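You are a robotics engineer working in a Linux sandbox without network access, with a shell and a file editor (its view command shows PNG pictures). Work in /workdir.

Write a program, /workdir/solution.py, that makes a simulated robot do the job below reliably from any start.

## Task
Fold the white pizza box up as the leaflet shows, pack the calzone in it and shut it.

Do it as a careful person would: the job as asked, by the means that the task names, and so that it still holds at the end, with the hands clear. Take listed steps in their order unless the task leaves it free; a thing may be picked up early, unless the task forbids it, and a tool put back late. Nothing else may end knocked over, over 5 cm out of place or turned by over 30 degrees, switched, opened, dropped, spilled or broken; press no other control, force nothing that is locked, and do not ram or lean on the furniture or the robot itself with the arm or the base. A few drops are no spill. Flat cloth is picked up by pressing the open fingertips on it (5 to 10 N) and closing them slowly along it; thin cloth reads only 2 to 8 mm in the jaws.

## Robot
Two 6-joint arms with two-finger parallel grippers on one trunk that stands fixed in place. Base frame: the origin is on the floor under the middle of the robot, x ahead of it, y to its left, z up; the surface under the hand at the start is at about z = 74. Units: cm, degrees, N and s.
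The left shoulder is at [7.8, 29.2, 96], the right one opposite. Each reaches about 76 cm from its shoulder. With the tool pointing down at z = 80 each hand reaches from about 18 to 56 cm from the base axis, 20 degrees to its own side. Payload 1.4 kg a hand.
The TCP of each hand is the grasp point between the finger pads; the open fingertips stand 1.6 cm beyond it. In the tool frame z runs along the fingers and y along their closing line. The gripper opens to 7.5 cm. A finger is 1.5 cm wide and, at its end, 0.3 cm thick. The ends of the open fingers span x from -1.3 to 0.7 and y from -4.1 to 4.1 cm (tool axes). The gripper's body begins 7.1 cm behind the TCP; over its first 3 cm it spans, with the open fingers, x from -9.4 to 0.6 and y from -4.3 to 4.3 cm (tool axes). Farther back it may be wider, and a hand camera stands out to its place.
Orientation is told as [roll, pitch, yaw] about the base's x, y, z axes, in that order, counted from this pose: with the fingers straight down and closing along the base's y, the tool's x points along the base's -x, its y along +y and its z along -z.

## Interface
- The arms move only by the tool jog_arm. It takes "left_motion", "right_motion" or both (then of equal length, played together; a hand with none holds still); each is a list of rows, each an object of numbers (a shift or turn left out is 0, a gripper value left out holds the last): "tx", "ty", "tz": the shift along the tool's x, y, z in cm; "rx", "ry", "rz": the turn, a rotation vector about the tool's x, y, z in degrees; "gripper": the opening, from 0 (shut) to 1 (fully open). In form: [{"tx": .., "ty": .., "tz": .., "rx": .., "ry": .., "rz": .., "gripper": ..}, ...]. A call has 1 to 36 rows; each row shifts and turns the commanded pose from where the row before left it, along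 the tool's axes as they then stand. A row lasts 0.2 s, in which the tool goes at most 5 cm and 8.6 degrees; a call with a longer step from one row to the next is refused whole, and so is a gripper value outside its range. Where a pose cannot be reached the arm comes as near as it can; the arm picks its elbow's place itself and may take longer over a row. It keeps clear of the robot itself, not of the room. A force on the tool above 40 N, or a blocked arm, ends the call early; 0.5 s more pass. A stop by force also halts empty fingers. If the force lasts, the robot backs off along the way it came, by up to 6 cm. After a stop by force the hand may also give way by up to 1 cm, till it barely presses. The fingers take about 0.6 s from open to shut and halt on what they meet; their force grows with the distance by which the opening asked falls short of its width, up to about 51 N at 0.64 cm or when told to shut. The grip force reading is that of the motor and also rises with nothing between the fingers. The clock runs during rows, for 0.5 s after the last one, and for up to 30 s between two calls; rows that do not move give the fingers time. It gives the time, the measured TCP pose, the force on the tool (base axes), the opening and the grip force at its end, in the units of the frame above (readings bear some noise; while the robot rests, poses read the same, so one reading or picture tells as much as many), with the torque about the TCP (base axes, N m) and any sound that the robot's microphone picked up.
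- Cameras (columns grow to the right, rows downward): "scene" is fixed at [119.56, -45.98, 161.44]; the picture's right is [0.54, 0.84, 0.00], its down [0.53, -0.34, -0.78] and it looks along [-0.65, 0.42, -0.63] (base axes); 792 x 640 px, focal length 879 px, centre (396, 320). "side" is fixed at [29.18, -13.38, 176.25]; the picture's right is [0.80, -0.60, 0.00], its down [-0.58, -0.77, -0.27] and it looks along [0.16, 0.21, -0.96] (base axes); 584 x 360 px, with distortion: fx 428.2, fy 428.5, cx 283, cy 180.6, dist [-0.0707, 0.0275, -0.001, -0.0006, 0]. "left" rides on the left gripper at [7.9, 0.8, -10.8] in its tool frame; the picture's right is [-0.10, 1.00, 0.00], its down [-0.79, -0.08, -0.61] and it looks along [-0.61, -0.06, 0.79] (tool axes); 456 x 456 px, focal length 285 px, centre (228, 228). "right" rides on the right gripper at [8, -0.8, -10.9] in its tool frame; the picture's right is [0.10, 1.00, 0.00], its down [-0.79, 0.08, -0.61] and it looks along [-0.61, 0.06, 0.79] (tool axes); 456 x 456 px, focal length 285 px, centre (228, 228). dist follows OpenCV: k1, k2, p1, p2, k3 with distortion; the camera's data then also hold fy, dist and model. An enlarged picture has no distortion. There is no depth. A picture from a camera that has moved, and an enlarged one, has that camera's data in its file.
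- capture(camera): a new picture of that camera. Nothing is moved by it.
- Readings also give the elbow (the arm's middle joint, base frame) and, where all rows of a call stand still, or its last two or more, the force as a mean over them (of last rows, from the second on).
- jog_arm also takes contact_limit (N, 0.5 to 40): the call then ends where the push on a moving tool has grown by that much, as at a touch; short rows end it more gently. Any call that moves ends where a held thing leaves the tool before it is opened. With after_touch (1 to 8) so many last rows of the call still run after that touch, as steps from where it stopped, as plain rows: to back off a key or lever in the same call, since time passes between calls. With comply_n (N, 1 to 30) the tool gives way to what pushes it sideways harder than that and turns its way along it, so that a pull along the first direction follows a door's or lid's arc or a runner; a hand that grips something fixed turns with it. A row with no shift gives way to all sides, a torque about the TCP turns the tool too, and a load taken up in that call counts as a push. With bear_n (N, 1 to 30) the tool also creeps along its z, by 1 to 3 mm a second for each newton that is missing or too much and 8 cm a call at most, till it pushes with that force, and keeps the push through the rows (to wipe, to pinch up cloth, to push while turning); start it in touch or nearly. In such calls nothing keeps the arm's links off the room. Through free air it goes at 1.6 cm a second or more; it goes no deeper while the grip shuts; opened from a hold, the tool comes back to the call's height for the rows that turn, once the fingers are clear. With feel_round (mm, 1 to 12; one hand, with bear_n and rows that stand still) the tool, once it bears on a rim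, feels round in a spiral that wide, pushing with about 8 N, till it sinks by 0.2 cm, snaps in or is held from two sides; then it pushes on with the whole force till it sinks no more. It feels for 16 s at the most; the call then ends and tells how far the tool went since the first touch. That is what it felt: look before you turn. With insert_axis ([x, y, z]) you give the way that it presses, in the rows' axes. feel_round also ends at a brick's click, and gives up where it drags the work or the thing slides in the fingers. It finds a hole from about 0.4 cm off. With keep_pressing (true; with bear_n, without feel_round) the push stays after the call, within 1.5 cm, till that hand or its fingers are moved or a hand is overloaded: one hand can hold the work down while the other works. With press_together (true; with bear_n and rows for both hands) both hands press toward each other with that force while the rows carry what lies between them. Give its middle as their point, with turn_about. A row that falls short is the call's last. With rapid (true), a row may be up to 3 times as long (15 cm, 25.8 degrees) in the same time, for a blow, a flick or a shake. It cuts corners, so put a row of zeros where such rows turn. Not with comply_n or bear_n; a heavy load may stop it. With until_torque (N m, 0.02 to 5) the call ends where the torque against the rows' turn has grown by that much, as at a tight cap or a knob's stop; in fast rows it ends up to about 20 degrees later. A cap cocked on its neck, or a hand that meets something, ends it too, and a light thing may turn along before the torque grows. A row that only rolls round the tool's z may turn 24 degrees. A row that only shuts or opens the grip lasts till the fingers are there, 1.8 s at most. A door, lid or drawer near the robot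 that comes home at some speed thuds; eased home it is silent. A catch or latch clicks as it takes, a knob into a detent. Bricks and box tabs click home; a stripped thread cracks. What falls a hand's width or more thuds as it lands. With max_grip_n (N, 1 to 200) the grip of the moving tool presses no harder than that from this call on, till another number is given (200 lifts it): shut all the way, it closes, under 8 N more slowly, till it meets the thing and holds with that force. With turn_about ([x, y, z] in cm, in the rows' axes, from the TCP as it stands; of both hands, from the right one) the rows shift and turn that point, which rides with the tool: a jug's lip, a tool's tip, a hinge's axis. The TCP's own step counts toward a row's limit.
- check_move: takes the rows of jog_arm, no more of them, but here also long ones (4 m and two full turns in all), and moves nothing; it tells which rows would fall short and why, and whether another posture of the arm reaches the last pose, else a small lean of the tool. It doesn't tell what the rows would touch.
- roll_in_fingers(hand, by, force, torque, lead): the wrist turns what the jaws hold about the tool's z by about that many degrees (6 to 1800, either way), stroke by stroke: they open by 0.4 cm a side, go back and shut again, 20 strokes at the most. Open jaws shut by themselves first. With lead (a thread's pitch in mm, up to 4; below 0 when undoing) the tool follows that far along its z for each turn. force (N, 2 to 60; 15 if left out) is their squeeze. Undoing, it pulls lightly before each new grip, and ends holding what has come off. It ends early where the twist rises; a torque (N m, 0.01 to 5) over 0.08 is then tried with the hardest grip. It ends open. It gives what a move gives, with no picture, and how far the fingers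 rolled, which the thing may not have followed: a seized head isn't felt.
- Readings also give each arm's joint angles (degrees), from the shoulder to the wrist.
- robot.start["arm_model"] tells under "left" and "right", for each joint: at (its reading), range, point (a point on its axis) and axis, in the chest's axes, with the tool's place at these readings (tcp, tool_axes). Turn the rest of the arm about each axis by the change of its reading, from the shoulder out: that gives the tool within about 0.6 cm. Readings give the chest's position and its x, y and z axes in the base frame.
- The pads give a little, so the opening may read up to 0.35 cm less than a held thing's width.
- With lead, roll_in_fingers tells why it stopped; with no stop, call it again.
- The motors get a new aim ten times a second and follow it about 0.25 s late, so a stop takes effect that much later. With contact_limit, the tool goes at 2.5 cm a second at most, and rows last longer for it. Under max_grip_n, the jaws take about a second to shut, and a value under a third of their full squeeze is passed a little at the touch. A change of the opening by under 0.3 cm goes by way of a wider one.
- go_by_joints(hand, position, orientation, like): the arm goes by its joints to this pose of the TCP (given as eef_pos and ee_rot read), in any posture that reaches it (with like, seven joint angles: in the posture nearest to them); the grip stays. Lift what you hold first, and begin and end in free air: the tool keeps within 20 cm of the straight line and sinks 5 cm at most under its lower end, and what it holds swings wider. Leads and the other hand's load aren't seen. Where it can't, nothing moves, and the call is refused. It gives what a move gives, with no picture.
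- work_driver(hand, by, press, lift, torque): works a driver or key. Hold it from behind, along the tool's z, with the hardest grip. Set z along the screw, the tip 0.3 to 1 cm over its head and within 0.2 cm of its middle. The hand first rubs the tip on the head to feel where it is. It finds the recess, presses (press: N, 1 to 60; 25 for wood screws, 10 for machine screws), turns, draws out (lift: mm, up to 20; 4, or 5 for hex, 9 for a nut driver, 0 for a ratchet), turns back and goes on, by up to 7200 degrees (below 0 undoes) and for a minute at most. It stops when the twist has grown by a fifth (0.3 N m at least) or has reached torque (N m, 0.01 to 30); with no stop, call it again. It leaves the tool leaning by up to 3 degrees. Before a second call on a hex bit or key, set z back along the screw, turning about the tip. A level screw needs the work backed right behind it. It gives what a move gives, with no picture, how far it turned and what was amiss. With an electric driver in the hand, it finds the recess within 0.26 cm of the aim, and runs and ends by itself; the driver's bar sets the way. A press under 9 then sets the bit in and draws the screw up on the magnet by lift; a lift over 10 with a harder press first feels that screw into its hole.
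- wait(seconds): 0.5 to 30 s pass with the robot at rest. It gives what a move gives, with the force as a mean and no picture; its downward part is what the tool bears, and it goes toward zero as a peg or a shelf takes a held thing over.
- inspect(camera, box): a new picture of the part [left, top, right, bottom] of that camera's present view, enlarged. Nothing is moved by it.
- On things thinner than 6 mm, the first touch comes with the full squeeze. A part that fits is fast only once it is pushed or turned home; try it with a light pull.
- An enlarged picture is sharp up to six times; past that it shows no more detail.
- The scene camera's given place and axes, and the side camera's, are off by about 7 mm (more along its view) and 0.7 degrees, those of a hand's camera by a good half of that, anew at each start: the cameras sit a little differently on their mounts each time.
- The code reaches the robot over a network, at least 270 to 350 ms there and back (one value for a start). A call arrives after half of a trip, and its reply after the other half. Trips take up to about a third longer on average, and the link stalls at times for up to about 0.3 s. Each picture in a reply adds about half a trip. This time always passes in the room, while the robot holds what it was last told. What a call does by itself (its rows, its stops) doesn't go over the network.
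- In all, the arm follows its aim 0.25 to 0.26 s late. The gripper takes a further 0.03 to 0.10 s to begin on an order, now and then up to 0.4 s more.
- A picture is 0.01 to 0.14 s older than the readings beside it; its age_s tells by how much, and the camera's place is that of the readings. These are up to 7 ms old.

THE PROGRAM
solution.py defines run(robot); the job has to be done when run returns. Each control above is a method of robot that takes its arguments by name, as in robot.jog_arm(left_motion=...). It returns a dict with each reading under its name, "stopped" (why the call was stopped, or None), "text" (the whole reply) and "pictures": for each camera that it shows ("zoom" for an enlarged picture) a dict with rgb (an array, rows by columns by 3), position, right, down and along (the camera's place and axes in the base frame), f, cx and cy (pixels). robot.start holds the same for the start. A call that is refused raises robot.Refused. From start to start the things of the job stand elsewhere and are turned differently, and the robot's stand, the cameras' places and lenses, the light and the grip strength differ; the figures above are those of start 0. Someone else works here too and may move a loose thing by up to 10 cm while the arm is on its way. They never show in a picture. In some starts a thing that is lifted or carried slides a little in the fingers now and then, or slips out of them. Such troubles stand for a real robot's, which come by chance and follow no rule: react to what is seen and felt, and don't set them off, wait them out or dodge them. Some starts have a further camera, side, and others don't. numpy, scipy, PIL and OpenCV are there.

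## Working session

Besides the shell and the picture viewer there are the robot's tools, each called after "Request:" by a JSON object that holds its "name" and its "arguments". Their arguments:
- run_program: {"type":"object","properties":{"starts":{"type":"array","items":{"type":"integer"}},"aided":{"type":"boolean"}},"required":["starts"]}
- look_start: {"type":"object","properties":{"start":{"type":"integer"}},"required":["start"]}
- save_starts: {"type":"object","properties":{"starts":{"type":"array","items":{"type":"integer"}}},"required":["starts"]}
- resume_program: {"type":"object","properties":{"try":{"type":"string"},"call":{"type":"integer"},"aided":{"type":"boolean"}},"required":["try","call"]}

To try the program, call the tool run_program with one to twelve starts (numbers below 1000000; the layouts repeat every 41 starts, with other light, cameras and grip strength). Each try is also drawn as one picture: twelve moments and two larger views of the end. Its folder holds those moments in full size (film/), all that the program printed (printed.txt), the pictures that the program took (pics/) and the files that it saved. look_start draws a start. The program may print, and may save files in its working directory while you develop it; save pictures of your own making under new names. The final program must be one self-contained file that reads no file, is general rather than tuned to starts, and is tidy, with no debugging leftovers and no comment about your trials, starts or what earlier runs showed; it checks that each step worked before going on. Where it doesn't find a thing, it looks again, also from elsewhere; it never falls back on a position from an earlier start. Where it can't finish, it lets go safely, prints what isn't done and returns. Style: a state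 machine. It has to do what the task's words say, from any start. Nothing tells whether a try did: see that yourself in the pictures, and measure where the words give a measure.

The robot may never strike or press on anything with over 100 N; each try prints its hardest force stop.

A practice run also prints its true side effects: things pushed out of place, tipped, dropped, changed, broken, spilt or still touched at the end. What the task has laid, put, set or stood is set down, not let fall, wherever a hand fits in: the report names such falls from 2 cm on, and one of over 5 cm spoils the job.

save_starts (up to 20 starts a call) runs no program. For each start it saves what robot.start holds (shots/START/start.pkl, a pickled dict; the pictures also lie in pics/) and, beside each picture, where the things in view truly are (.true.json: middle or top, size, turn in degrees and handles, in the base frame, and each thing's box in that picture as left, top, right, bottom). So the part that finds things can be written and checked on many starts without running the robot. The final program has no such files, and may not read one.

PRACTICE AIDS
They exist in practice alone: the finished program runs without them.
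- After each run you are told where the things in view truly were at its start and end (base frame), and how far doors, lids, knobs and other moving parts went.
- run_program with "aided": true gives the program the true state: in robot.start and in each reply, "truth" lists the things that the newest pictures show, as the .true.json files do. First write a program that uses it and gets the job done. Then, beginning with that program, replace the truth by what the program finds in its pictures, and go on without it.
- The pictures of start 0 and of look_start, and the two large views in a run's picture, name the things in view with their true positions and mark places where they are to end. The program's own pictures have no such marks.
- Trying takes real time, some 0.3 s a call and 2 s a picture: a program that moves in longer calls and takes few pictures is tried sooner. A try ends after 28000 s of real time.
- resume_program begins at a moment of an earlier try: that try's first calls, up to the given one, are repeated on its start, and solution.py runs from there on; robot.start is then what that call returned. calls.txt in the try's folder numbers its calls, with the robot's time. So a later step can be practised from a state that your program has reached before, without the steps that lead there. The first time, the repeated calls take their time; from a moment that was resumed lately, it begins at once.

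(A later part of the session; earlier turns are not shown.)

```bash
cd /workdir && cat src/d_hands.py src/j_work.py
```

```text
# ---------------------------------------------------------------- moving the hands

# The point between the fingertips, the tool's axes, the opening, the force to press with and the spot that presses.
Pose = namedtuple('Pose', 'tip axes gap force spot', defaults=[FINGERTIPS])
FULL_GRIP = 200
SLIPPED = 'left the tool'


def between(a, b, share):
    axes = a.axes @ from_vector(to_vector(a.axes.T @ b.axes) * share)
    return Pose(a.tip + (b.tip - a.tip) * share, axes, b.gap, a.force + (b.force - a.force) * share, b.spot)


def tcp(tip, axes):
    return tip - TIP * axes[..., 2]


class Hands:
    """Takes the fingertips along paths in the room, allowing for the arms' errors and their give."""

    def __init__(self, robot):
        self.robot, self.reply, self.clicks = robot, robot.start, 0
        self.arms = {hand: Arm(robot.start, hand) for hand in HANDS}
        self.aim, self.goal = {}, {}
        for hand in HANDS:
            self.settle(hand, self.opening(hand))

    def note(self, reply):
        if 'left_joint angles' in reply:
            self.reply = reply
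        self.clicks += sum(line.count('click') for line in reply['text'].splitlines() if line.startswith('heard'))
        return reply

    def read(self, hand):
        return self.arms[hand].angles(self.reply[f'{hand}_joint angles'])

    def joints(self, hand):
        return self.read(hand) + self.arms[hand].error(self.read(hand))

    def pose(self, hand):
        return self.arms[hand].pose(self.joints(hand))

    def opening(self, hand):
        return self.reply[f'{hand}_grip_width']

    def shells(self, hand):
        return self.arms[hand].shells(self.joints(hand), self.opening(hand), self.goal[hand].force)

    def settle(self, hand, gap=None):
        """Take the place where a free hand has come to rest as the one that it is told to be at."""
        self.aim[hand] = self.arms[hand].pose(self.read(hand))
        self.goal[hand] = Pose(*self.pose(hand), self.goal[hand].gap if gap is None else gap, NO_FORCE)

    def wait(self, seconds):
        for part in np.diff(np.r_[np.arange(0, seconds, 30), seconds]):
            self.note(self.robot.wait(seconds=float(max(part, 0.5))))

    def play(self, paths, pace=3.0, **options):
        """Take one hand or both through lists of poses, at up to pace cm a row. Tells why they stopped short."""
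        last = {hand: self.goal[hand] for hand in paths}
        steps = {hand: [] for hand in paths}
        for poses in zip(*paths.values()):
            count = max(self.rows_for(last[hand], pose, pace) for hand, pose in zip(paths, poses))
            for hand, pose in zip(paths, poses):
                steps[hand] += [between(last[hand], pose, k / count) for k in range(1, count + 1)]
                last[hand] = pose
        rows = self.rows(steps)
        self.goal.update(last)
        for first in range(0, len(rows[next(iter(rows))]), 36):
            reply = self.note(self.robot.jog_arm(
                **{f'{hand}_motion': rows[hand][first:first + 36] for hand in rows}, **options))
            trouble = reply['stopped'] or ('out of reach' if 'out of reach' in reply['text'] else None)
            if trouble:
                for hand in paths:
                    self.settle(hand, self.opening(hand))
                return trouble
        return None

    def move(self, hand, path, pace=3.0, **options):
        trouble = self.play({hand: path}, pace, **options)
        if trouble and SLIPPED in trouble:
            trouble = self.play({hand: path[-1:]}, pace, **options)
        if trouble and SLIPPED not in trouble:
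            raise Trouble(f'the {hand} hand was stopped: {trouble}')

    def track(self, paths, most=8.0, pace=1.5, free=NO_FORCE, jam=np.inf, **options):
        """Follow paths against a load, pushing the harder (by up to most N) the more the fingertips lag.

        Along the direction free the paths' own force is kept. Ends early where a hand lags by more than jam.
        Gives the greatest lag at the end.
        """
        across = np.eye(3) - np.outer(free, free)
        extra, lags = dict.fromkeys(paths, NO_FORCE), {}
        for poses in zip(*paths.values()):
            for _ in range(3):
                trouble = self.play({hand: [pose._replace(force=pose.force + extra[hand])]
                                     for hand, pose in zip(paths, poses)}, pace, **options)
                if trouble and SLIPPED not in trouble:
                    raise Trouble(f'a hand was stopped: {trouble}')
                for hand, pose in zip(paths, poses):
                    lags[hand] = across @ (pose.tip - self.pose(hand)[0])
                    push = extra[hand] + 0.7 * np.linalg.solve(self.arms[hand].give(self.joints(hand)), lags[hand])
                    push = across @ push
                    extra[hand] = push * min(1, most / (np.linalg.norm(push) + 1e-9))
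                lag = max(lags.values(), key=np.linalg.norm)
                if np.linalg.norm(lag) < 0.55:
                    break
            if np.linalg.norm(lag) > jam:
                break
        return lag

    @staticmethod
    def rows_for(a, b, pace):
        shift = max(np.linalg.norm(b.tip - a.tip), np.linalg.norm(tcp(b.tip, b.axes) - tcp(a.tip, a.axes)))
        swing = np.linalg.norm(to_vector(a.axes.T @ b.axes))
        return int(max(shift / pace, swing / min(8, 3.5 * pace), np.linalg.norm(b.force - a.force) / 4)) + 1

    def command(self, hand, pose):
        arm = self.arms[hand]
        return Pose(*arm.pose(arm.told(arm.solve(pose.tip, pose.axes)[0], pose.force, pose.spot)), pose.gap, NO_FORCE)

    def rows(self, steps):
        rows = {hand: [] for hand in steps}
        aims = {hand: [self.command(hand, pose) for pose in poses] for hand, poses in steps.items()}
        for poses in zip(*aims.values()):
            begin = {hand: Pose(*self.aim[hand], 0, NO_FORCE) for hand in steps}
            count = max(self.rows_for(begin[hand], pose, 4.8) for hand, pose in zip(steps, poses))
            for hand, pose in zip(steps, poses):
                for k in range(1, count + 1):
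                    (tip, axes), new = self.aim[hand], between(begin[hand], pose, k / count)
                    step = np.r_[axes.T @ (tcp(new.tip, new.axes) - tcp(tip, axes)), to_vector(axes.T @ new.axes),
                                 np.clip(pose.gap / JAWS, 0, 1)]
                    rows[hand].append(dict(zip(('tx', 'ty', 'tz', 'rx', 'ry', 'rz', 'gripper'), step.round(4).tolist())))
                    self.aim[hand] = new.tip, new.axes
        return rows


# ---------------------------------------------------------------- looking and doing

LOOKOUTS = np.array([(swing, -22, 100, 85, 90, 0) for swing in (0, -40, -20, 20)], float)
# The line of sight, in a hand camera's axes, to the part of its picture that the fingers leave free.
FREE_SIGHT = unit([0, -0.36, 1])


def mirrored(q, hand):
    return q * [1 if hand == 'left' else -1, 1, 1, 1, 1, 1]


def shut_jaws(pose, gap=0.0):
    return pose._replace(gap=gap)


class Worker(Bench):
    """The bench with eyes: it finds things, and aims each stroke by what it sees just before."""

    def __init__(self, robot):
        super().__init__(Hands(robot))
        self.eyes = Eyes(self.hands)
        self.contents, self.handled = [], []

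    def lookout(self, posture):
        """Both arms go to a posture that is high and near their shoulders; gives their pictures from there."""
        paths = {hand: [Pose(*arm.pose(q), JAWS, NO_FORCE) for q in np.linspace(self.hands.joints(hand), mirrored(posture, hand), 9)[1:]]
                 for hand, arm in self.arms.items()}
        trouble = self.hands.play(paths, 4.5)
        if trouble:
            raise Trouble(f'the arms were stopped: {trouble}')
        for hand in HANDS:
            self.hands.settle(hand)
        return [self.eyes.take(hand) for hand in HANDS]

    def outlooks(self, hand, targets, distances, most=40):
        """Plans for a hand to have one of the targets in the free part of its camera's picture."""
        axes = attitudes((0, 20, 40), 8, 12)
        position, camera = self.eyes.mounted(hand, np.zeros(3), axes)
        tips = np.array([target - position - camera @ FREE_SIGHT * distance for target in targets for distance in distances])
        axes = np.tile(axes, (len(tips), 1, 1))
        tips = tips.reshape(-1, 3)
        high = tips[:, 2] > TABLE + HOVER
        ways = Ways(tips[high, None], axes[high, None], np.zeros(1), np.zeros((1, 3)), self.random.random(high.sum()))
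        room = [block._replace(half=block.half + 2) for block in self.things + self.box.blocks()]
        return feasible(self.arms[hand], ways, room, [], most=most)

    def in_sight(self, plan, points):
        """Which of these points the camera has in the free part of its picture at a plan's start."""
        position, axes = self.eyes.mounted(plan.hand, *plan.path[0][:2])
        local = (points - position) @ axes
        x, y = (local[:, :2] / np.maximum(local[:, 2:], 0.01)).T
        return (np.abs(x) < 0.76) & (y > -0.76) & (y < np.minimum(np.abs(x) - 0.25, 0.3))

    def view_from_elsewhere(self, box, names, views):
        """A hand's picture of some panels, from another side than these views."""
        target = np.concatenate([box.outline(name) for name in names]).mean(0)
        sides = unit(np.array([view.position for view in views if view.camera in HANDS] + [target - Z]) - target)

        def merit(plan):
            position = self.eyes.mounted(plan.hand, *plan.path[0][:2])[0]
            edges = edges_of(box, position, NAMES if 'base' in names else names)
            return (np.sqrt(edges.weights @ self.in_sight(plan, edges.points)) * min(1 - (sides @ unit(position - target)).max(), 0.15)
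                    / (1 + np.abs(plan.q[0] - self.hands.joints(plan.hand)).max() / 200))

        plans = [plan for hand in HANDS for plan in self.outlooks(hand, [target], (22, 30), 25)]
        if not plans:
            raise Trouble('no hand can look at the box')
        plan = max(plans, key=merit)
        self.approach(plan)
        return self.eyes.take(plan.hand, self.screens)

    @property
    def screens(self):
        """What may stand between a camera and the box."""
        return leaflet_blocks(self.leaflet) + self.contents

    def fixed_views(self, box, margin):
        points = box.rim()
        return [self.eyes.take(camera, self.screens, points + unit(points - box.middle) * margin) for camera in self.eyes.fixed]

    def look(self, expected, loose=()):
        """Find the box, which should be as expected but for its loose creases; look from elsewhere until that is sure."""
        self.unpin()
        self.box, self.handled = expected, loose
        views = [self.eyes.take(hand, self.screens) for hand in HANDS] + self.fixed_views(expected, 3)
        fit = self.eyes.locate(views, expected, loose)
        if 'base' in fit.unsure:
            views = views[:2] + self.fixed_views(expected, 14)
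            fit = self.eyes.search(views, expected, loose)
        for _ in range(3):
            if not fit.unsure:
                break
            if 'base' not in fit.unsure:
                self.box = fit.box
            views.append(self.view_from_elsewhere(self.box, fit.unsure, views))
            fit = self.eyes.search(views, expected, loose) if 'base' in fit.unsure else self.eyes.locate(views, expected, loose, fit.box)
        if 'base' in fit.unsure:
            raise Trouble('the box is not to be seen')
        self.box, self.handled = fit.box, []

    def aim(self, plan, ways):
        """With a hand at a plan's start, see that the box is still there; gives the plan's path for the box as it is."""
        def changed(fit):
            change = np.abs(numbers_of(fit.box) - numbers_of(self.box))
            return 'base' in fit.unsure or change.max() > 15 or np.linalg.norm(change[:2]) > 1.5

        views = [self.eyes.take(plan.hand, self.screens)]
        fit = self.eyes.locate(views, self.box, shift=0.4)
        if fit.unsure or changed(fit):
            views += [self.eyes.take(OTHER[plan.hand], self.screens)] + self.fixed_views(self.box, 3)
            fit = self.eyes.locate(views, self.box, shift=0.4)
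        if changed(fit):
            raise Trouble('the box is not as it was')
        self.box = fit.box
        view, first = views[0], plan.path[1]
        astray = view.slack[3:] + np.cross(np.radians(view.slack[:3]), first.tip - view.pivot)
        return nearest_path(ways(self.box), first, -astray)

    def arrange(self, rate):
        """Take the box, if need be, to a place for which rate(box, limit) is low."""
        for _ in range(3):
            goal = self.better_place(rate)
            if not goal:
                return
            for _ in range(5):
                if self.move_box(self.roads().to(goal)):
                    break
            if rate(self.box, np.inf) < EASY + 2:
                return

    def move_box(self, road):
        """Take the box along a road as far as one hold allows. Tells whether that was all the way."""
        for count in sorted({min(len(road), count) for count in (20, 16, 13, 10, 8, 6, 5, 4, 3, 2)} - {1}, reverse=True):
            plans = self.carry_plans(road[:count]) or self.slide_plans(road[:count])
            if plans and max(plan.cost for plan in plans) < 3 + 18 / count:
                (self.slide if len(plans) > 1 else self.carry)(plans)
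                self.look(road[count - 1])
                return count == len(road)
        if len(road) > 1:
            raise Trouble('the arms cannot move the box from there')
        return True

    def carry(self, plans):
        plan, = plans
        self.make_way(plan)
        self.approach(plan)
        self.hold_wall(plan.hand, self.aim(plan, self.carried(plan)))

    def hold_wall(self, hand, path):
        """Grip a standing wall, take it along a path and let go of it."""
        self.hands.move(hand, path[1:2], 2)
        self.hands.move(hand, path[2:3] * 5 + path[3:-2], 1.5, max_grip_n=30)
        self.hands.move(hand, path[-2:-1] * 4 + path[-1:], 2)
        self.hands.settle(hand)

    def carried(self, plan):
        """A plan's ways as they are for a box that lies a little differently."""
        middle = self.box.middle
        return lambda box: plan.ways._replace(tips=plan.ways.tips + box.middle - middle)

    def slide(self, plans):
        hands = self.hands
        self.make_way(plans[0])
        for plan in plans:
            self.approach(plan)
        self.aim(plans[0], self.carried(plans[0]))
        for part, pace in ((slice(1, 2), 3), (slice(2, 4), 1.5), (None, 0), (slice(-2, None), 3)):
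            if part is None:
                hands.track({plan.hand: with_drag(plan.path[3:-2]) for plan in plans}, free=Z)
            elif hands.play({plan.hand: plan.path[part] for plan in plans}, pace):
                raise Trouble('sliding the box was stopped')
            if pace == 3:
                for hand in HANDS:
                    hands.settle(hand)

    def begin(self, stroke, *later):
        """Get ready for stroke(box): the box within reach for it and later ones, one hand holding it if need be.

        Gives the other hand, which is then at the stroke's start, its path, and the path of the one that holds.
        """
        hands, held = self.hands, None
        self.arrange(partial(self.rate, (stroke, *later)))
        _, work, pin = self.choose(stroke(self.box))
        if work is None:
            raise Trouble('the arms do not reach there')
        self.make_way(pin or work)
        if pin:
            self.approach(pin)
            pin.path = held = self.aim(pin, lambda box: stroke(box).pins)
            hands.move(pin.hand, held[1:2])
            hands.settle(pin.hand)
            self.pin = pin
            hands.move(pin.hand, held[2:4], 1.5)
        self.approach(work)
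        path = self.aim(work, lambda box: stroke(box).ways)
        touched = stroke(self.box).touched
        self.handled = ['front wall'] if 'front wall' in touched else ['back wall'] if 'lid' in touched else touched
        return work.hand, path, held

    def come_down(self, hand, path):
        self.hands.move(hand, path[1:2])
        self.hands.settle(hand)

    def break_crease(self, name):
        """Pinch a flat panel's edge up."""
        hands = self.hands
        hand, path, _ = self.begin(partial(pinch, name=name))
        self.come_down(hand, path)
        hands.move(hand, [path[2], path[3], path[3]], 1.0)
        hands.move(hand, [shut_jaws(pose) for pose in path[3:4] * 5 + path[4:8]], 1.5, max_grip_n=14)
        hands.move(hand, [path[7]._replace(force=path[7].force * 0.3)] * 5 + path[8:], 2.5, max_grip_n=FULL_GRIP)
        hands.settle(hand)
        self.look(self.box.folded({name: 22}), [name])

    def sweep(self, stroke, name, hold, rest):
        """Fold a panel well past where it is to rest, hold it there, and let it spring back."""
        hands = self.hands
        hand, path, _ = self.begin(stroke)
        self.come_down(hand, path)
        hands.move(hand, path[2:5], 1.0)
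        hands.track({hand: path[5:]})
        hands.wait(hold)
        back = [pose._replace(force=NO_FORCE, tip=pose.tip - unit(pose.force) * 0.3) for pose in path[:6:-1]]
        hands.move(hand, back + path[:1], 1.8)
        hands.settle(hand)
        self.look(self.box.folded({name: rest}), carried_by(name))

    def let_go(self):
        """Take both hands out of whatever they are in, and up."""
        for hand in sorted(HANDS, key=lambda hand: bool(self.pin and self.pin.hand == hand)):
            gap = self.hands.opening(hand)
            self.hands.settle(hand, gap + 1.5 if gap > 0.15 else 0)
            here = self.hands.goal[hand]
            rise = TABLE + HOVER + 1.5 - here.tip[2]
            if rise > 2:
                out = here._replace(tip=here.tip - here.axes[:, 2] * min(rise, 3))
                self.hands.play({hand: [here] * 4 + [out, out._replace(tip=np.r_[out.tip[:2], here.tip[2] + rise])]}, 2, max_grip_n=FULL_GRIP)
                self.hands.settle(hand)
        self.pin = None


def nearest_path(ways, pose, shift):
    """Of some ways, the one whose second pose is nearest to this, shifted."""
    axes = np.broadcast_to(ways.axes, ways.tips.shape + (3,))
    k = np.argmin(np.linalg.norm(ways.tips[:, 1] - pose.tip, axis=-1) + 10 * np.linalg.norm(axes[:, 1] - pose.axes, axis=(1, 2)))
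    return [Pose(*pose) for pose in zip(ways.tips[k] + shift, axes[k], ways.gaps, ways.forces)]
```

```bash
cd /workdir && cat src/i_eyes.py
```

```text
# ---------------------------------------------------------------- fitting the box and the cameras to the pictures

# How far off things may be: a camera's mount (degrees and cm), an arm's joints and their sag, and a single picture.
FIXED_DOUBT = np.repeat([0.7, 0.9], 3)
HAND_DOUBT = np.r_[np.repeat([0.4, 0.4], 3), 1.5, 3, 3, 3, 2, 2, 0.01, 0.3, 0.4, 0.8, 1.0, 0.8]
HAND_SLACK, FIXED_SLACK = np.repeat([0.3, 0.1], 3), np.repeat([0.1, 0.07], 3)
# What of a hand covers its own camera's picture, and which of an arm's balls make up one solid part.
PALM_ROW = 0.7
FINGER_CORNERS = np.array([(0.9, -0.25, 0.3), (0.9, 0.6, 0.3), (0.9, 2.5, -7.0), (0.9, 2.5, -9), (-0.9, -0.25, 0.3),
                           (-7, -0.25, -7.5)])
ARM_PARTS = [np.r_[:5], np.r_[5:10], np.r_[10:15], np.r_[14:16, 19:22], np.r_[16:19], np.r_[21:27], np.r_[27:32]]
TOGETHER = {'front wall': ['front wall', 'inner wall'], 'back wall': ['back wall', 'lid']}
# A fit of the box: the panels that the pictures leave in doubt, and the share of its edges that they show.
Fit = namedtuple('Fit', 'box unsure share')


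def spins(axes, points):
    """Twists for a turn of one degree about each of these lines."""
    return np.radians(np.concatenate([axes, np.cross(points, axes)], -1))


def freedoms(axes, point):
    """Twists for turns about three axes through a point, and for shifts along them."""
    return np.r_[spins(axes.T, point), np.c_[np.zeros((3, 3)), axes.T]]


def numbers_of(box):
    return np.r_[box.middle[:2], box.yaw, [box.angles[name] for name in NAMES[1:]]]


def box_from(numbers):
    return Box(numbers[:2], numbers[2], dict(zip(NAMES[1:], numbers[3:].tolist())))


def firm_of(loose):
    """The panels that do not move with these creases."""
    return [name for name in NAMES if not any(name in carried_by(other) for other in loose)]


class Eyes:
    """The cameras, and what has been learnt about their errors and those of the arms that carry them."""

    def __init__(self, hands):
        self.hands, self.arms, start = hands, hands.arms, hands.robot.start
        self.fixed = {name: View(name, picture) for name, picture in start['pictures'].items() if name not in HANDS}
        self.errors = {**{name: np.zeros(6) for name in self.fixed}, **{hand: np.zeros(18) for hand in HANDS}}
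        self.mounts = {}
        for hand, arm in self.arms.items():
            position, axes = View(hand, start['pictures'][hand]).given
            tip, tool_axes = arm.pose(arm.angles(start[f'{hand}_joint angles']))
            self.mounts[hand] = (position - tip) @ tool_axes, tool_axes.T @ axes

    def mounted(self, hand, tip, axes):
        """The place and the axes of a hand's camera."""
        (offset, mount), errors = self.mounts[hand], self.errors[hand]
        return tip + apply(axes, offset + errors[3:6]), axes @ from_vector(errors[:3]) @ mount

    def place(self, view):
        errors = self.errors[view.camera]
        if view.camera in HANDS:
            arm = self.arms[view.camera]
            points, lines, tip, axes = arm.chain(view.read + arm.error(view.read))
            position, turned = self.mounted(view.camera, tip, axes)
            joints = spins(lines, points)
            view.twists = np.r_[freedoms(axes, position), joints, joints * arm.load(view.read)[:, None]]
            view.pivot = points[4]
        else:
            position, turned = view.given[0] + errors[3:], from_vector(errors[:3]) @ view.given[1]
            view.twists = freedoms(np.eye(3), position)
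            view.pivot = position + turned[:, 2] * (TABLE - position[2]) / turned[2, 2]
        spin = from_vector(view.slack[:3])
        view.position, view.axes = view.pivot + spin @ (position - view.pivot) + view.slack[3:], spin @ turned

    def take(self, camera, blocks=(), points=None):
        """A new picture; of a fixed camera, the part round these points."""
        robot, hands = self.hands.robot, self.hands
        if camera in HANDS:
            picture = hands.note(robot.capture(camera=camera))['pictures'][camera]
        else:
            whole = self.fixed[camera]
            size = np.array(whole.rgb.shape[1::-1])
            pixels = np.array([(0, 0), size]) if points is None else whole.project(points).clip(0, size)
            half = size * np.clip((np.ptp(pixels, axis=0) / size).max() / 2 + 0.02, 0.1, 0.5)
            middle = np.clip((pixels.min(0) + pixels.max(0)) / 2, half, size - half)
            part = np.r_[middle - half, middle + half].round().astype(int).tolist()
            picture = hands.note(robot.inspect(camera=camera, box=part))['pictures']['zoom']
        return self.view_of(camera, picture, blocks)

    def view_of(self, camera, picture, blocks):
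        """A picture that has just been taken, without the parts that the robot and these blocks cover."""
        view = View(camera, picture, self.hands.read(camera) if camera in HANDS else None)
        self.place(view)
        for hand, arm in self.arms.items():
            q, gap = self.hands.joints(hand), self.hands.opening(hand)
            if hand == camera:
                tip, axes = arm.pose(q)
                view.hidden[int(len(view.hidden) * PALM_ROW):] = 1
                for side in (1, -1):
                    view.hide(tip + ((FINGER_CORNERS + Y * gap / 2) * [1, side, 1]) @ axes.T)
            else:
                balls = arm.balls(q, gap)
                for part in ARM_PARTS:
                    view.hide_balls(balls[part], RADII[part])
        view.hide_blocks([BEAM, MAST, *blocks])
        return view

    def solve(self, views, box, expected, doubt, scale, learn=False):
        """The box that best fits the views' matches and what is expected, and how far off it may still be."""
        cameras = list(self.errors) if learn else []
        doubts = [doubt] + [HAND_DOUBT if name in HANDS else FIXED_DOUBT for name in cameras]
        doubts += [HAND_SLACK if view.camera in HANDS else FIXED_SLACK for view in views]
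        ends = np.cumsum([len(part) for part in doubts])
        columns = [slice(end - len(part), end) for end, part in zip(ends, doubts)]
        doubts = np.concatenate(doubts)
        for width_now in scale * np.array([4, 2, 1, 1]):
            now = np.concatenate([numbers_of(box) - numbers_of(expected)] + [self.errors[name] for name in cameras]
                                 + [view.slack for view in views])
            normal, pull = np.diag(doubts ** -2.0), -now / doubts ** 2
            axes, shifts = frames_of(box)
            creases = [box.crease(name) for name in NAMES[1:]]
            twists = np.r_[freedoms(np.eye(3), box.middle)[[3, 4, 2]],
                           [spins(np.cross(out, fold), hinge) for hinge, out, fold in creases]]
            for view, own in zip(views, columns[1 + len(cameras):]):
                panels, flat, planes, weights = view.matches
                points, planes = shifts[panels] + apply(axes[panels], flat), planes @ view.axes.T
                misses, lines = dot(planes, points - view.position), np.c_[np.cross(points, planes), planes]
                slopes = np.zeros((len(misses), len(doubts)))
                slopes[:, columns[0]] = lines @ twists.T * np.c_[np.ones((len(misses), 3)), CARRIES[panels]]
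                slopes[:, own] = -lines @ freedoms(np.eye(3), view.pivot).T
                if learn:
                    slopes[:, columns[1 + cameras.index(view.camera)]] = -lines @ view.twists.T
                noise = 0.1 + 1.2 * np.linalg.norm(points - view.position, axis=-1) / view.f
                weights = weights / noise ** 2 / (1 + (misses / width_now) ** 2) ** 2
                normal += slopes.T @ (slopes * weights[:, None])
                pull -= slopes.T @ (weights * misses)
            now = now + np.linalg.solve(normal, pull)
            box = box_from(numbers_of(expected) + now[columns[0]])
            for name, part in zip(cameras, columns[1:]):
                self.errors[name] = now[part]
            for hand, arm in self.arms.items():
                arm.offsets, arm.sag = self.errors[hand][6:12], self.errors[hand][12:]
            for view, own in zip(views, columns[1 + len(cameras):]):
                view.slack = now[own]
                self.place(view)
        return box, np.sqrt(np.diag(np.linalg.inv(normal)))[columns[0]]

    def agreement(self, views, box, names=NAMES):
        """For each panel, how many edge points should show, and how many do."""
        due, shown = np.zeros((2, len(NAMES)))
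        for view in views:
            edges = edges_of(box, view.position, names)
            support = view.support(edges, 0.15)
            weights = edges.weights * np.isfinite(support)
            due += np.bincount(edges.panels, weights, len(NAMES))
            shown += np.bincount(edges.panels, weights * np.nan_to_num(support), len(NAMES))
        return due, shown

    def refine(self, views, box, expected, doubt, reaches, names=NAMES, learn=False):
        for reach in reaches:
            for view in views:
                view.match(box, reach, names)
            box, left = self.solve(views, box, expected, doubt, reach / 2, learn)
        return box, left

    @staticmethod
    def scan(views, box, name, expected, unknown=()):
        """The box with a crease at the angle that the pictures bear out best; some creases are tried together."""
        if name == 'front wall':
            trials = [front_folded(box, wall, slope - wall) for wall in range(0, 75, 6) for slope in range(0, 230, 7)
                      if -4 < slope - wall < 100 + wall] + [box.folded(LATCHED)]
        elif name == 'back wall':
            trials = [box.folded({name: wall, 'lid': slope - wall}) for wall in range(0, 95, 11)
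                      for slope in range(0, 185, 4) if -10 < slope - wall < min(100, wall + 30)]
        else:
            trials = [box.folded({name: angle}) for angle in np.arange(-49, 137, 3.5)]

        names, reach, usual = (firm_of(unknown), 0.3, 0.7) if name in TOGETHER else (carried_by(name), 0.2, 0.4)

        def merit(trial):
            score = -2 * np.log1p((numbers_of(trial) - numbers_of(expected))[3:] ** 2 / 20 ** 2).sum()
            for view in views:
                edges = edges_of(trial, view.position, names)
                score += np.nansum(edges.weights * (view.support(edges, reach) - usual))
            return score + 12 * (trial is box)

        return max(trials + [box] * (name in TOGETHER), key=merit)

    def borne_out(self, views, box, name):
        """Whether the pictures show a panel, with those that hang on it, where this box has them."""
        due, shown = self.agreement(views, box, carried_by(name))
        return shown.sum() > max(6, 0.45 * due.sum())

    def locate(self, views, expected, loose=(), start=None, shift=0.6):
        """Fit the box, which may have shifted a little, and whose loose creases may be far from what is expected."""
        doubt = np.r_[shift, shift, 3 * shift, [0.7] * (len(NAMES) - 1)]
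        self.relax(views)
        box, _ = self.refine(views, start or expected, start or expected, doubt, (2 * shift, shift, 0.3), firm_of(loose))
        placed, scanned = Box(box.middle, box.yaw, expected.angles), []
        doubt[3:] = [0.3 if name in expected.settled else 1.0 if abs(expected.angles[name]) < 3 else 2.5
                     for name in NAMES[1:]]
        found = loose
        for k, name in enumerate(loose):
            box = self.scan(views, box, name, expected, loose[k + 1:])
        for _ in range(2):
            scanned += [crease for name in found for crease in TOGETHER.get(name, [name])]
            doubt[3:][np.isin(NAMES[1:], scanned)] = 25
            placed = placed.folded({'wall top': box.angles['wall top']})
            box, left = self.refine(views, box, placed, doubt, (0.4, 0.25))
            due, shown = self.agreement(views, box)
            share, count, found = shown.sum() / (due.sum() + 5), shown.sum(), []
            for name, d, s in zip(NAMES, due, shown):
                if d > 12 and s < 0.3 * d and share > 0.4 and name not in (*scanned, *box.settled, 'base', 'wall top'):
                    trial = self.scan(views, box, name, expected)
                    if self.borne_out(views, trial, name):
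                        box, found = trial, found + [name]
            if not found:
                break
        unsure = [name for k, name in enumerate(NAMES[1:]) if name in scanned and not (name in FRONT and box.latched)
                  and (left[k + 3] > 2.2 + 2 * (name in FRONT) or not self.borne_out(views, box, name))]
        if share < 0.5 or count < 20 or left[:2].max() > 0.25:
            unsure = ['base']
        return Fit(box.folded(LATCHED) if box.latched else box, unsure, share)

    def search(self, views, expected, loose):
        """Fit the box, which may be a good way from where it is expected."""
        fits = []
        for view in views:
            edges = edges_of(expected, view.position, firm_of(loose))
            shape = Shape((edges.points - expected.middle)[::3] @ expected.axes, edges.across[::3] @ expected.axes)
            place, score = hunt([view], [view.channel(WHITE, 1.5)], shape, numbers_of(expected)[:3], (14, 14, 35), 1)
            if score > 0.03:
                fits.append(self.locate(views, expected, loose, Box(place, place[2], expected.angles)))
        best = max(fits, key=lambda fit: fit.share, default=Fit(expected, ['base'], 0))
        return self.locate(views, expected, loose, best.box)

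    def align(self, views, new, box):
        """Learn the errors of the cameras and the arms from pictures of the flat blank, some of which are new."""
        doubt = np.r_[5, 5, 10, [0.4] * (len(NAMES) - 1)]
        for view in new:
            place, _ = hunt([view], [view.channel(WHITE, 1.5)], shape_of(box), numbers_of(box)[:3], (4, 4, 8))
            view.match(Box(place, place[2]), 1.0)
        flat = Box(box.middle, box.yaw)
        for reach in (1.2, 0.7, 0.4, 0.2):
            box, _ = self.solve(views, box, flat, doubt, reach / 2, True)
            for view in views if reach < 0.3 else new:
                view.match(box, reach)
        return self.solve(views, box, flat, doubt, 0.1, True)[0]

    def shows(self, view, box):
        due, shown = self.agreement([view], box)
        return shown.sum() > 0.6 * due.sum() + 10

    def find_blank(self, views):
        """Find the flat blank anywhere, either way round, and learn first errors of the cameras from it."""
        place, _ = hunt(views, [view.channel(WHITE, 1.5) for view in views], shape_of(Box((0, 0), 0)),
                        np.array([42, 10, 0]), (30, 36, 180), 1.8)
        box = Box(place, place[2])
        for box in (box, Box(box.at(0, 16), box.yaw + 180)):
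            self.errors = {name: errors * 0 for name, errors in self.errors.items()}
            self.relax(views)
            box = self.align(views, views, box)
            due, shown = self.agreement(views, box)
            if shown.sum() > 0.65 * due.sum() + 40:
                return box
        return None

    def relax(self, views):
        """Put the views' cameras where the errors that have been learnt say."""
        for hand, arm in self.arms.items():
            arm.offsets, arm.sag = self.errors[hand][6:12], self.errors[hand][12:]
        for view in views:
            view.slack = np.zeros(6)
            self.place(view)


def find_leaflet(views):
    place, score = hunt(views, [view.channel(WHITE, 1.5) for view in views], LEAFLET_SHAPE, np.array([55, 20, -90]), (36, 60, 90))
    return place if score > 0.15 else None


def find_board(views, near=(58, -5), span=30):
    place, score = hunt(views, [view.channel(DARK, 1.5) for view in views], BOARD_SHAPE, np.r_[near[:2], 0], (span, span, 90))
    return place if score > 0.2 else None


def find_calzone(views, near, span):
    place, score = hunt(views, [view.channel(ORANGE, 1.0) for view in views], CALZONE_SHAPE, np.r_[near[:2], 0], (span, span, 90), 0.2)
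    return place if score > 0.3 else None


def board_rise(view, board):
    """By how much the board seems higher than it is in a close picture, as an arm that reaches far errs in height."""
    image, rises = view.channel(DARK, 1.0), np.arange(-2.7, 2.8, 0.3)
    scores = np.array([hunt([view], [image], BOARD_SHAPE._replace(points=BOARD_SHAPE.points + Z * rise), board,
                            (5, 5, 6), 0.12, 0.15)[1] for rise in rises])
    weights = np.exp((scores - scores.max()) / 0.015 - (rises / 1.5) ** 2 / 2)
    return rises @ weights / weights.sum() * (scores.max() > 0.15)


def find_edge(views, box, facing):
    """The table's near edge, which runs roughly across this bearing: the way in from it, and its distance from the base.

    Laid on the table's plane, all pictures have a step there, with calm wood on one side and a jumble on the other.
    """
    grid = box.middle + np.moveaxis(np.mgrid[-46:8:0.25, -50:50:0.5, :1], 0, -1)[:, :, 0] @ turn(Z, facing).T
    colours = np.array([[view.sample(view.channel(colour, 1.0), view.project(grid)) for colour in (X, Z)] for view in views])
    steps = np.minimum(np.linalg.norm(colours[:, :, 2:] - colours[:, :, :-2], axis=1), 0.3)
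    counts = np.isfinite(steps).sum(0)
    steps, points = (np.nansum(steps, 0) / (counts + 1))[counts > 1], grid[1:-1][counts > 1]
    best = (0.04, None)
    for inward in level(facing + np.arange(-27, 27, 0.5)):
        lines = np.int32(np.round((points @ inward + 150) / 0.25))
        profile = np.bincount(lines, steps) / (np.bincount(lines) + 12)
        scores = np.correlate(profile, np.r_[[0.5 / 20] * 20, 0.25, 0.5, 0.25, 0, [-1.5 / 19] * 19], 'same')
        best = max(best, (scores.max(), (inward, scores.argmax() * 0.25 - 150)), key=lambda found: found[0])
    return best[1]
```

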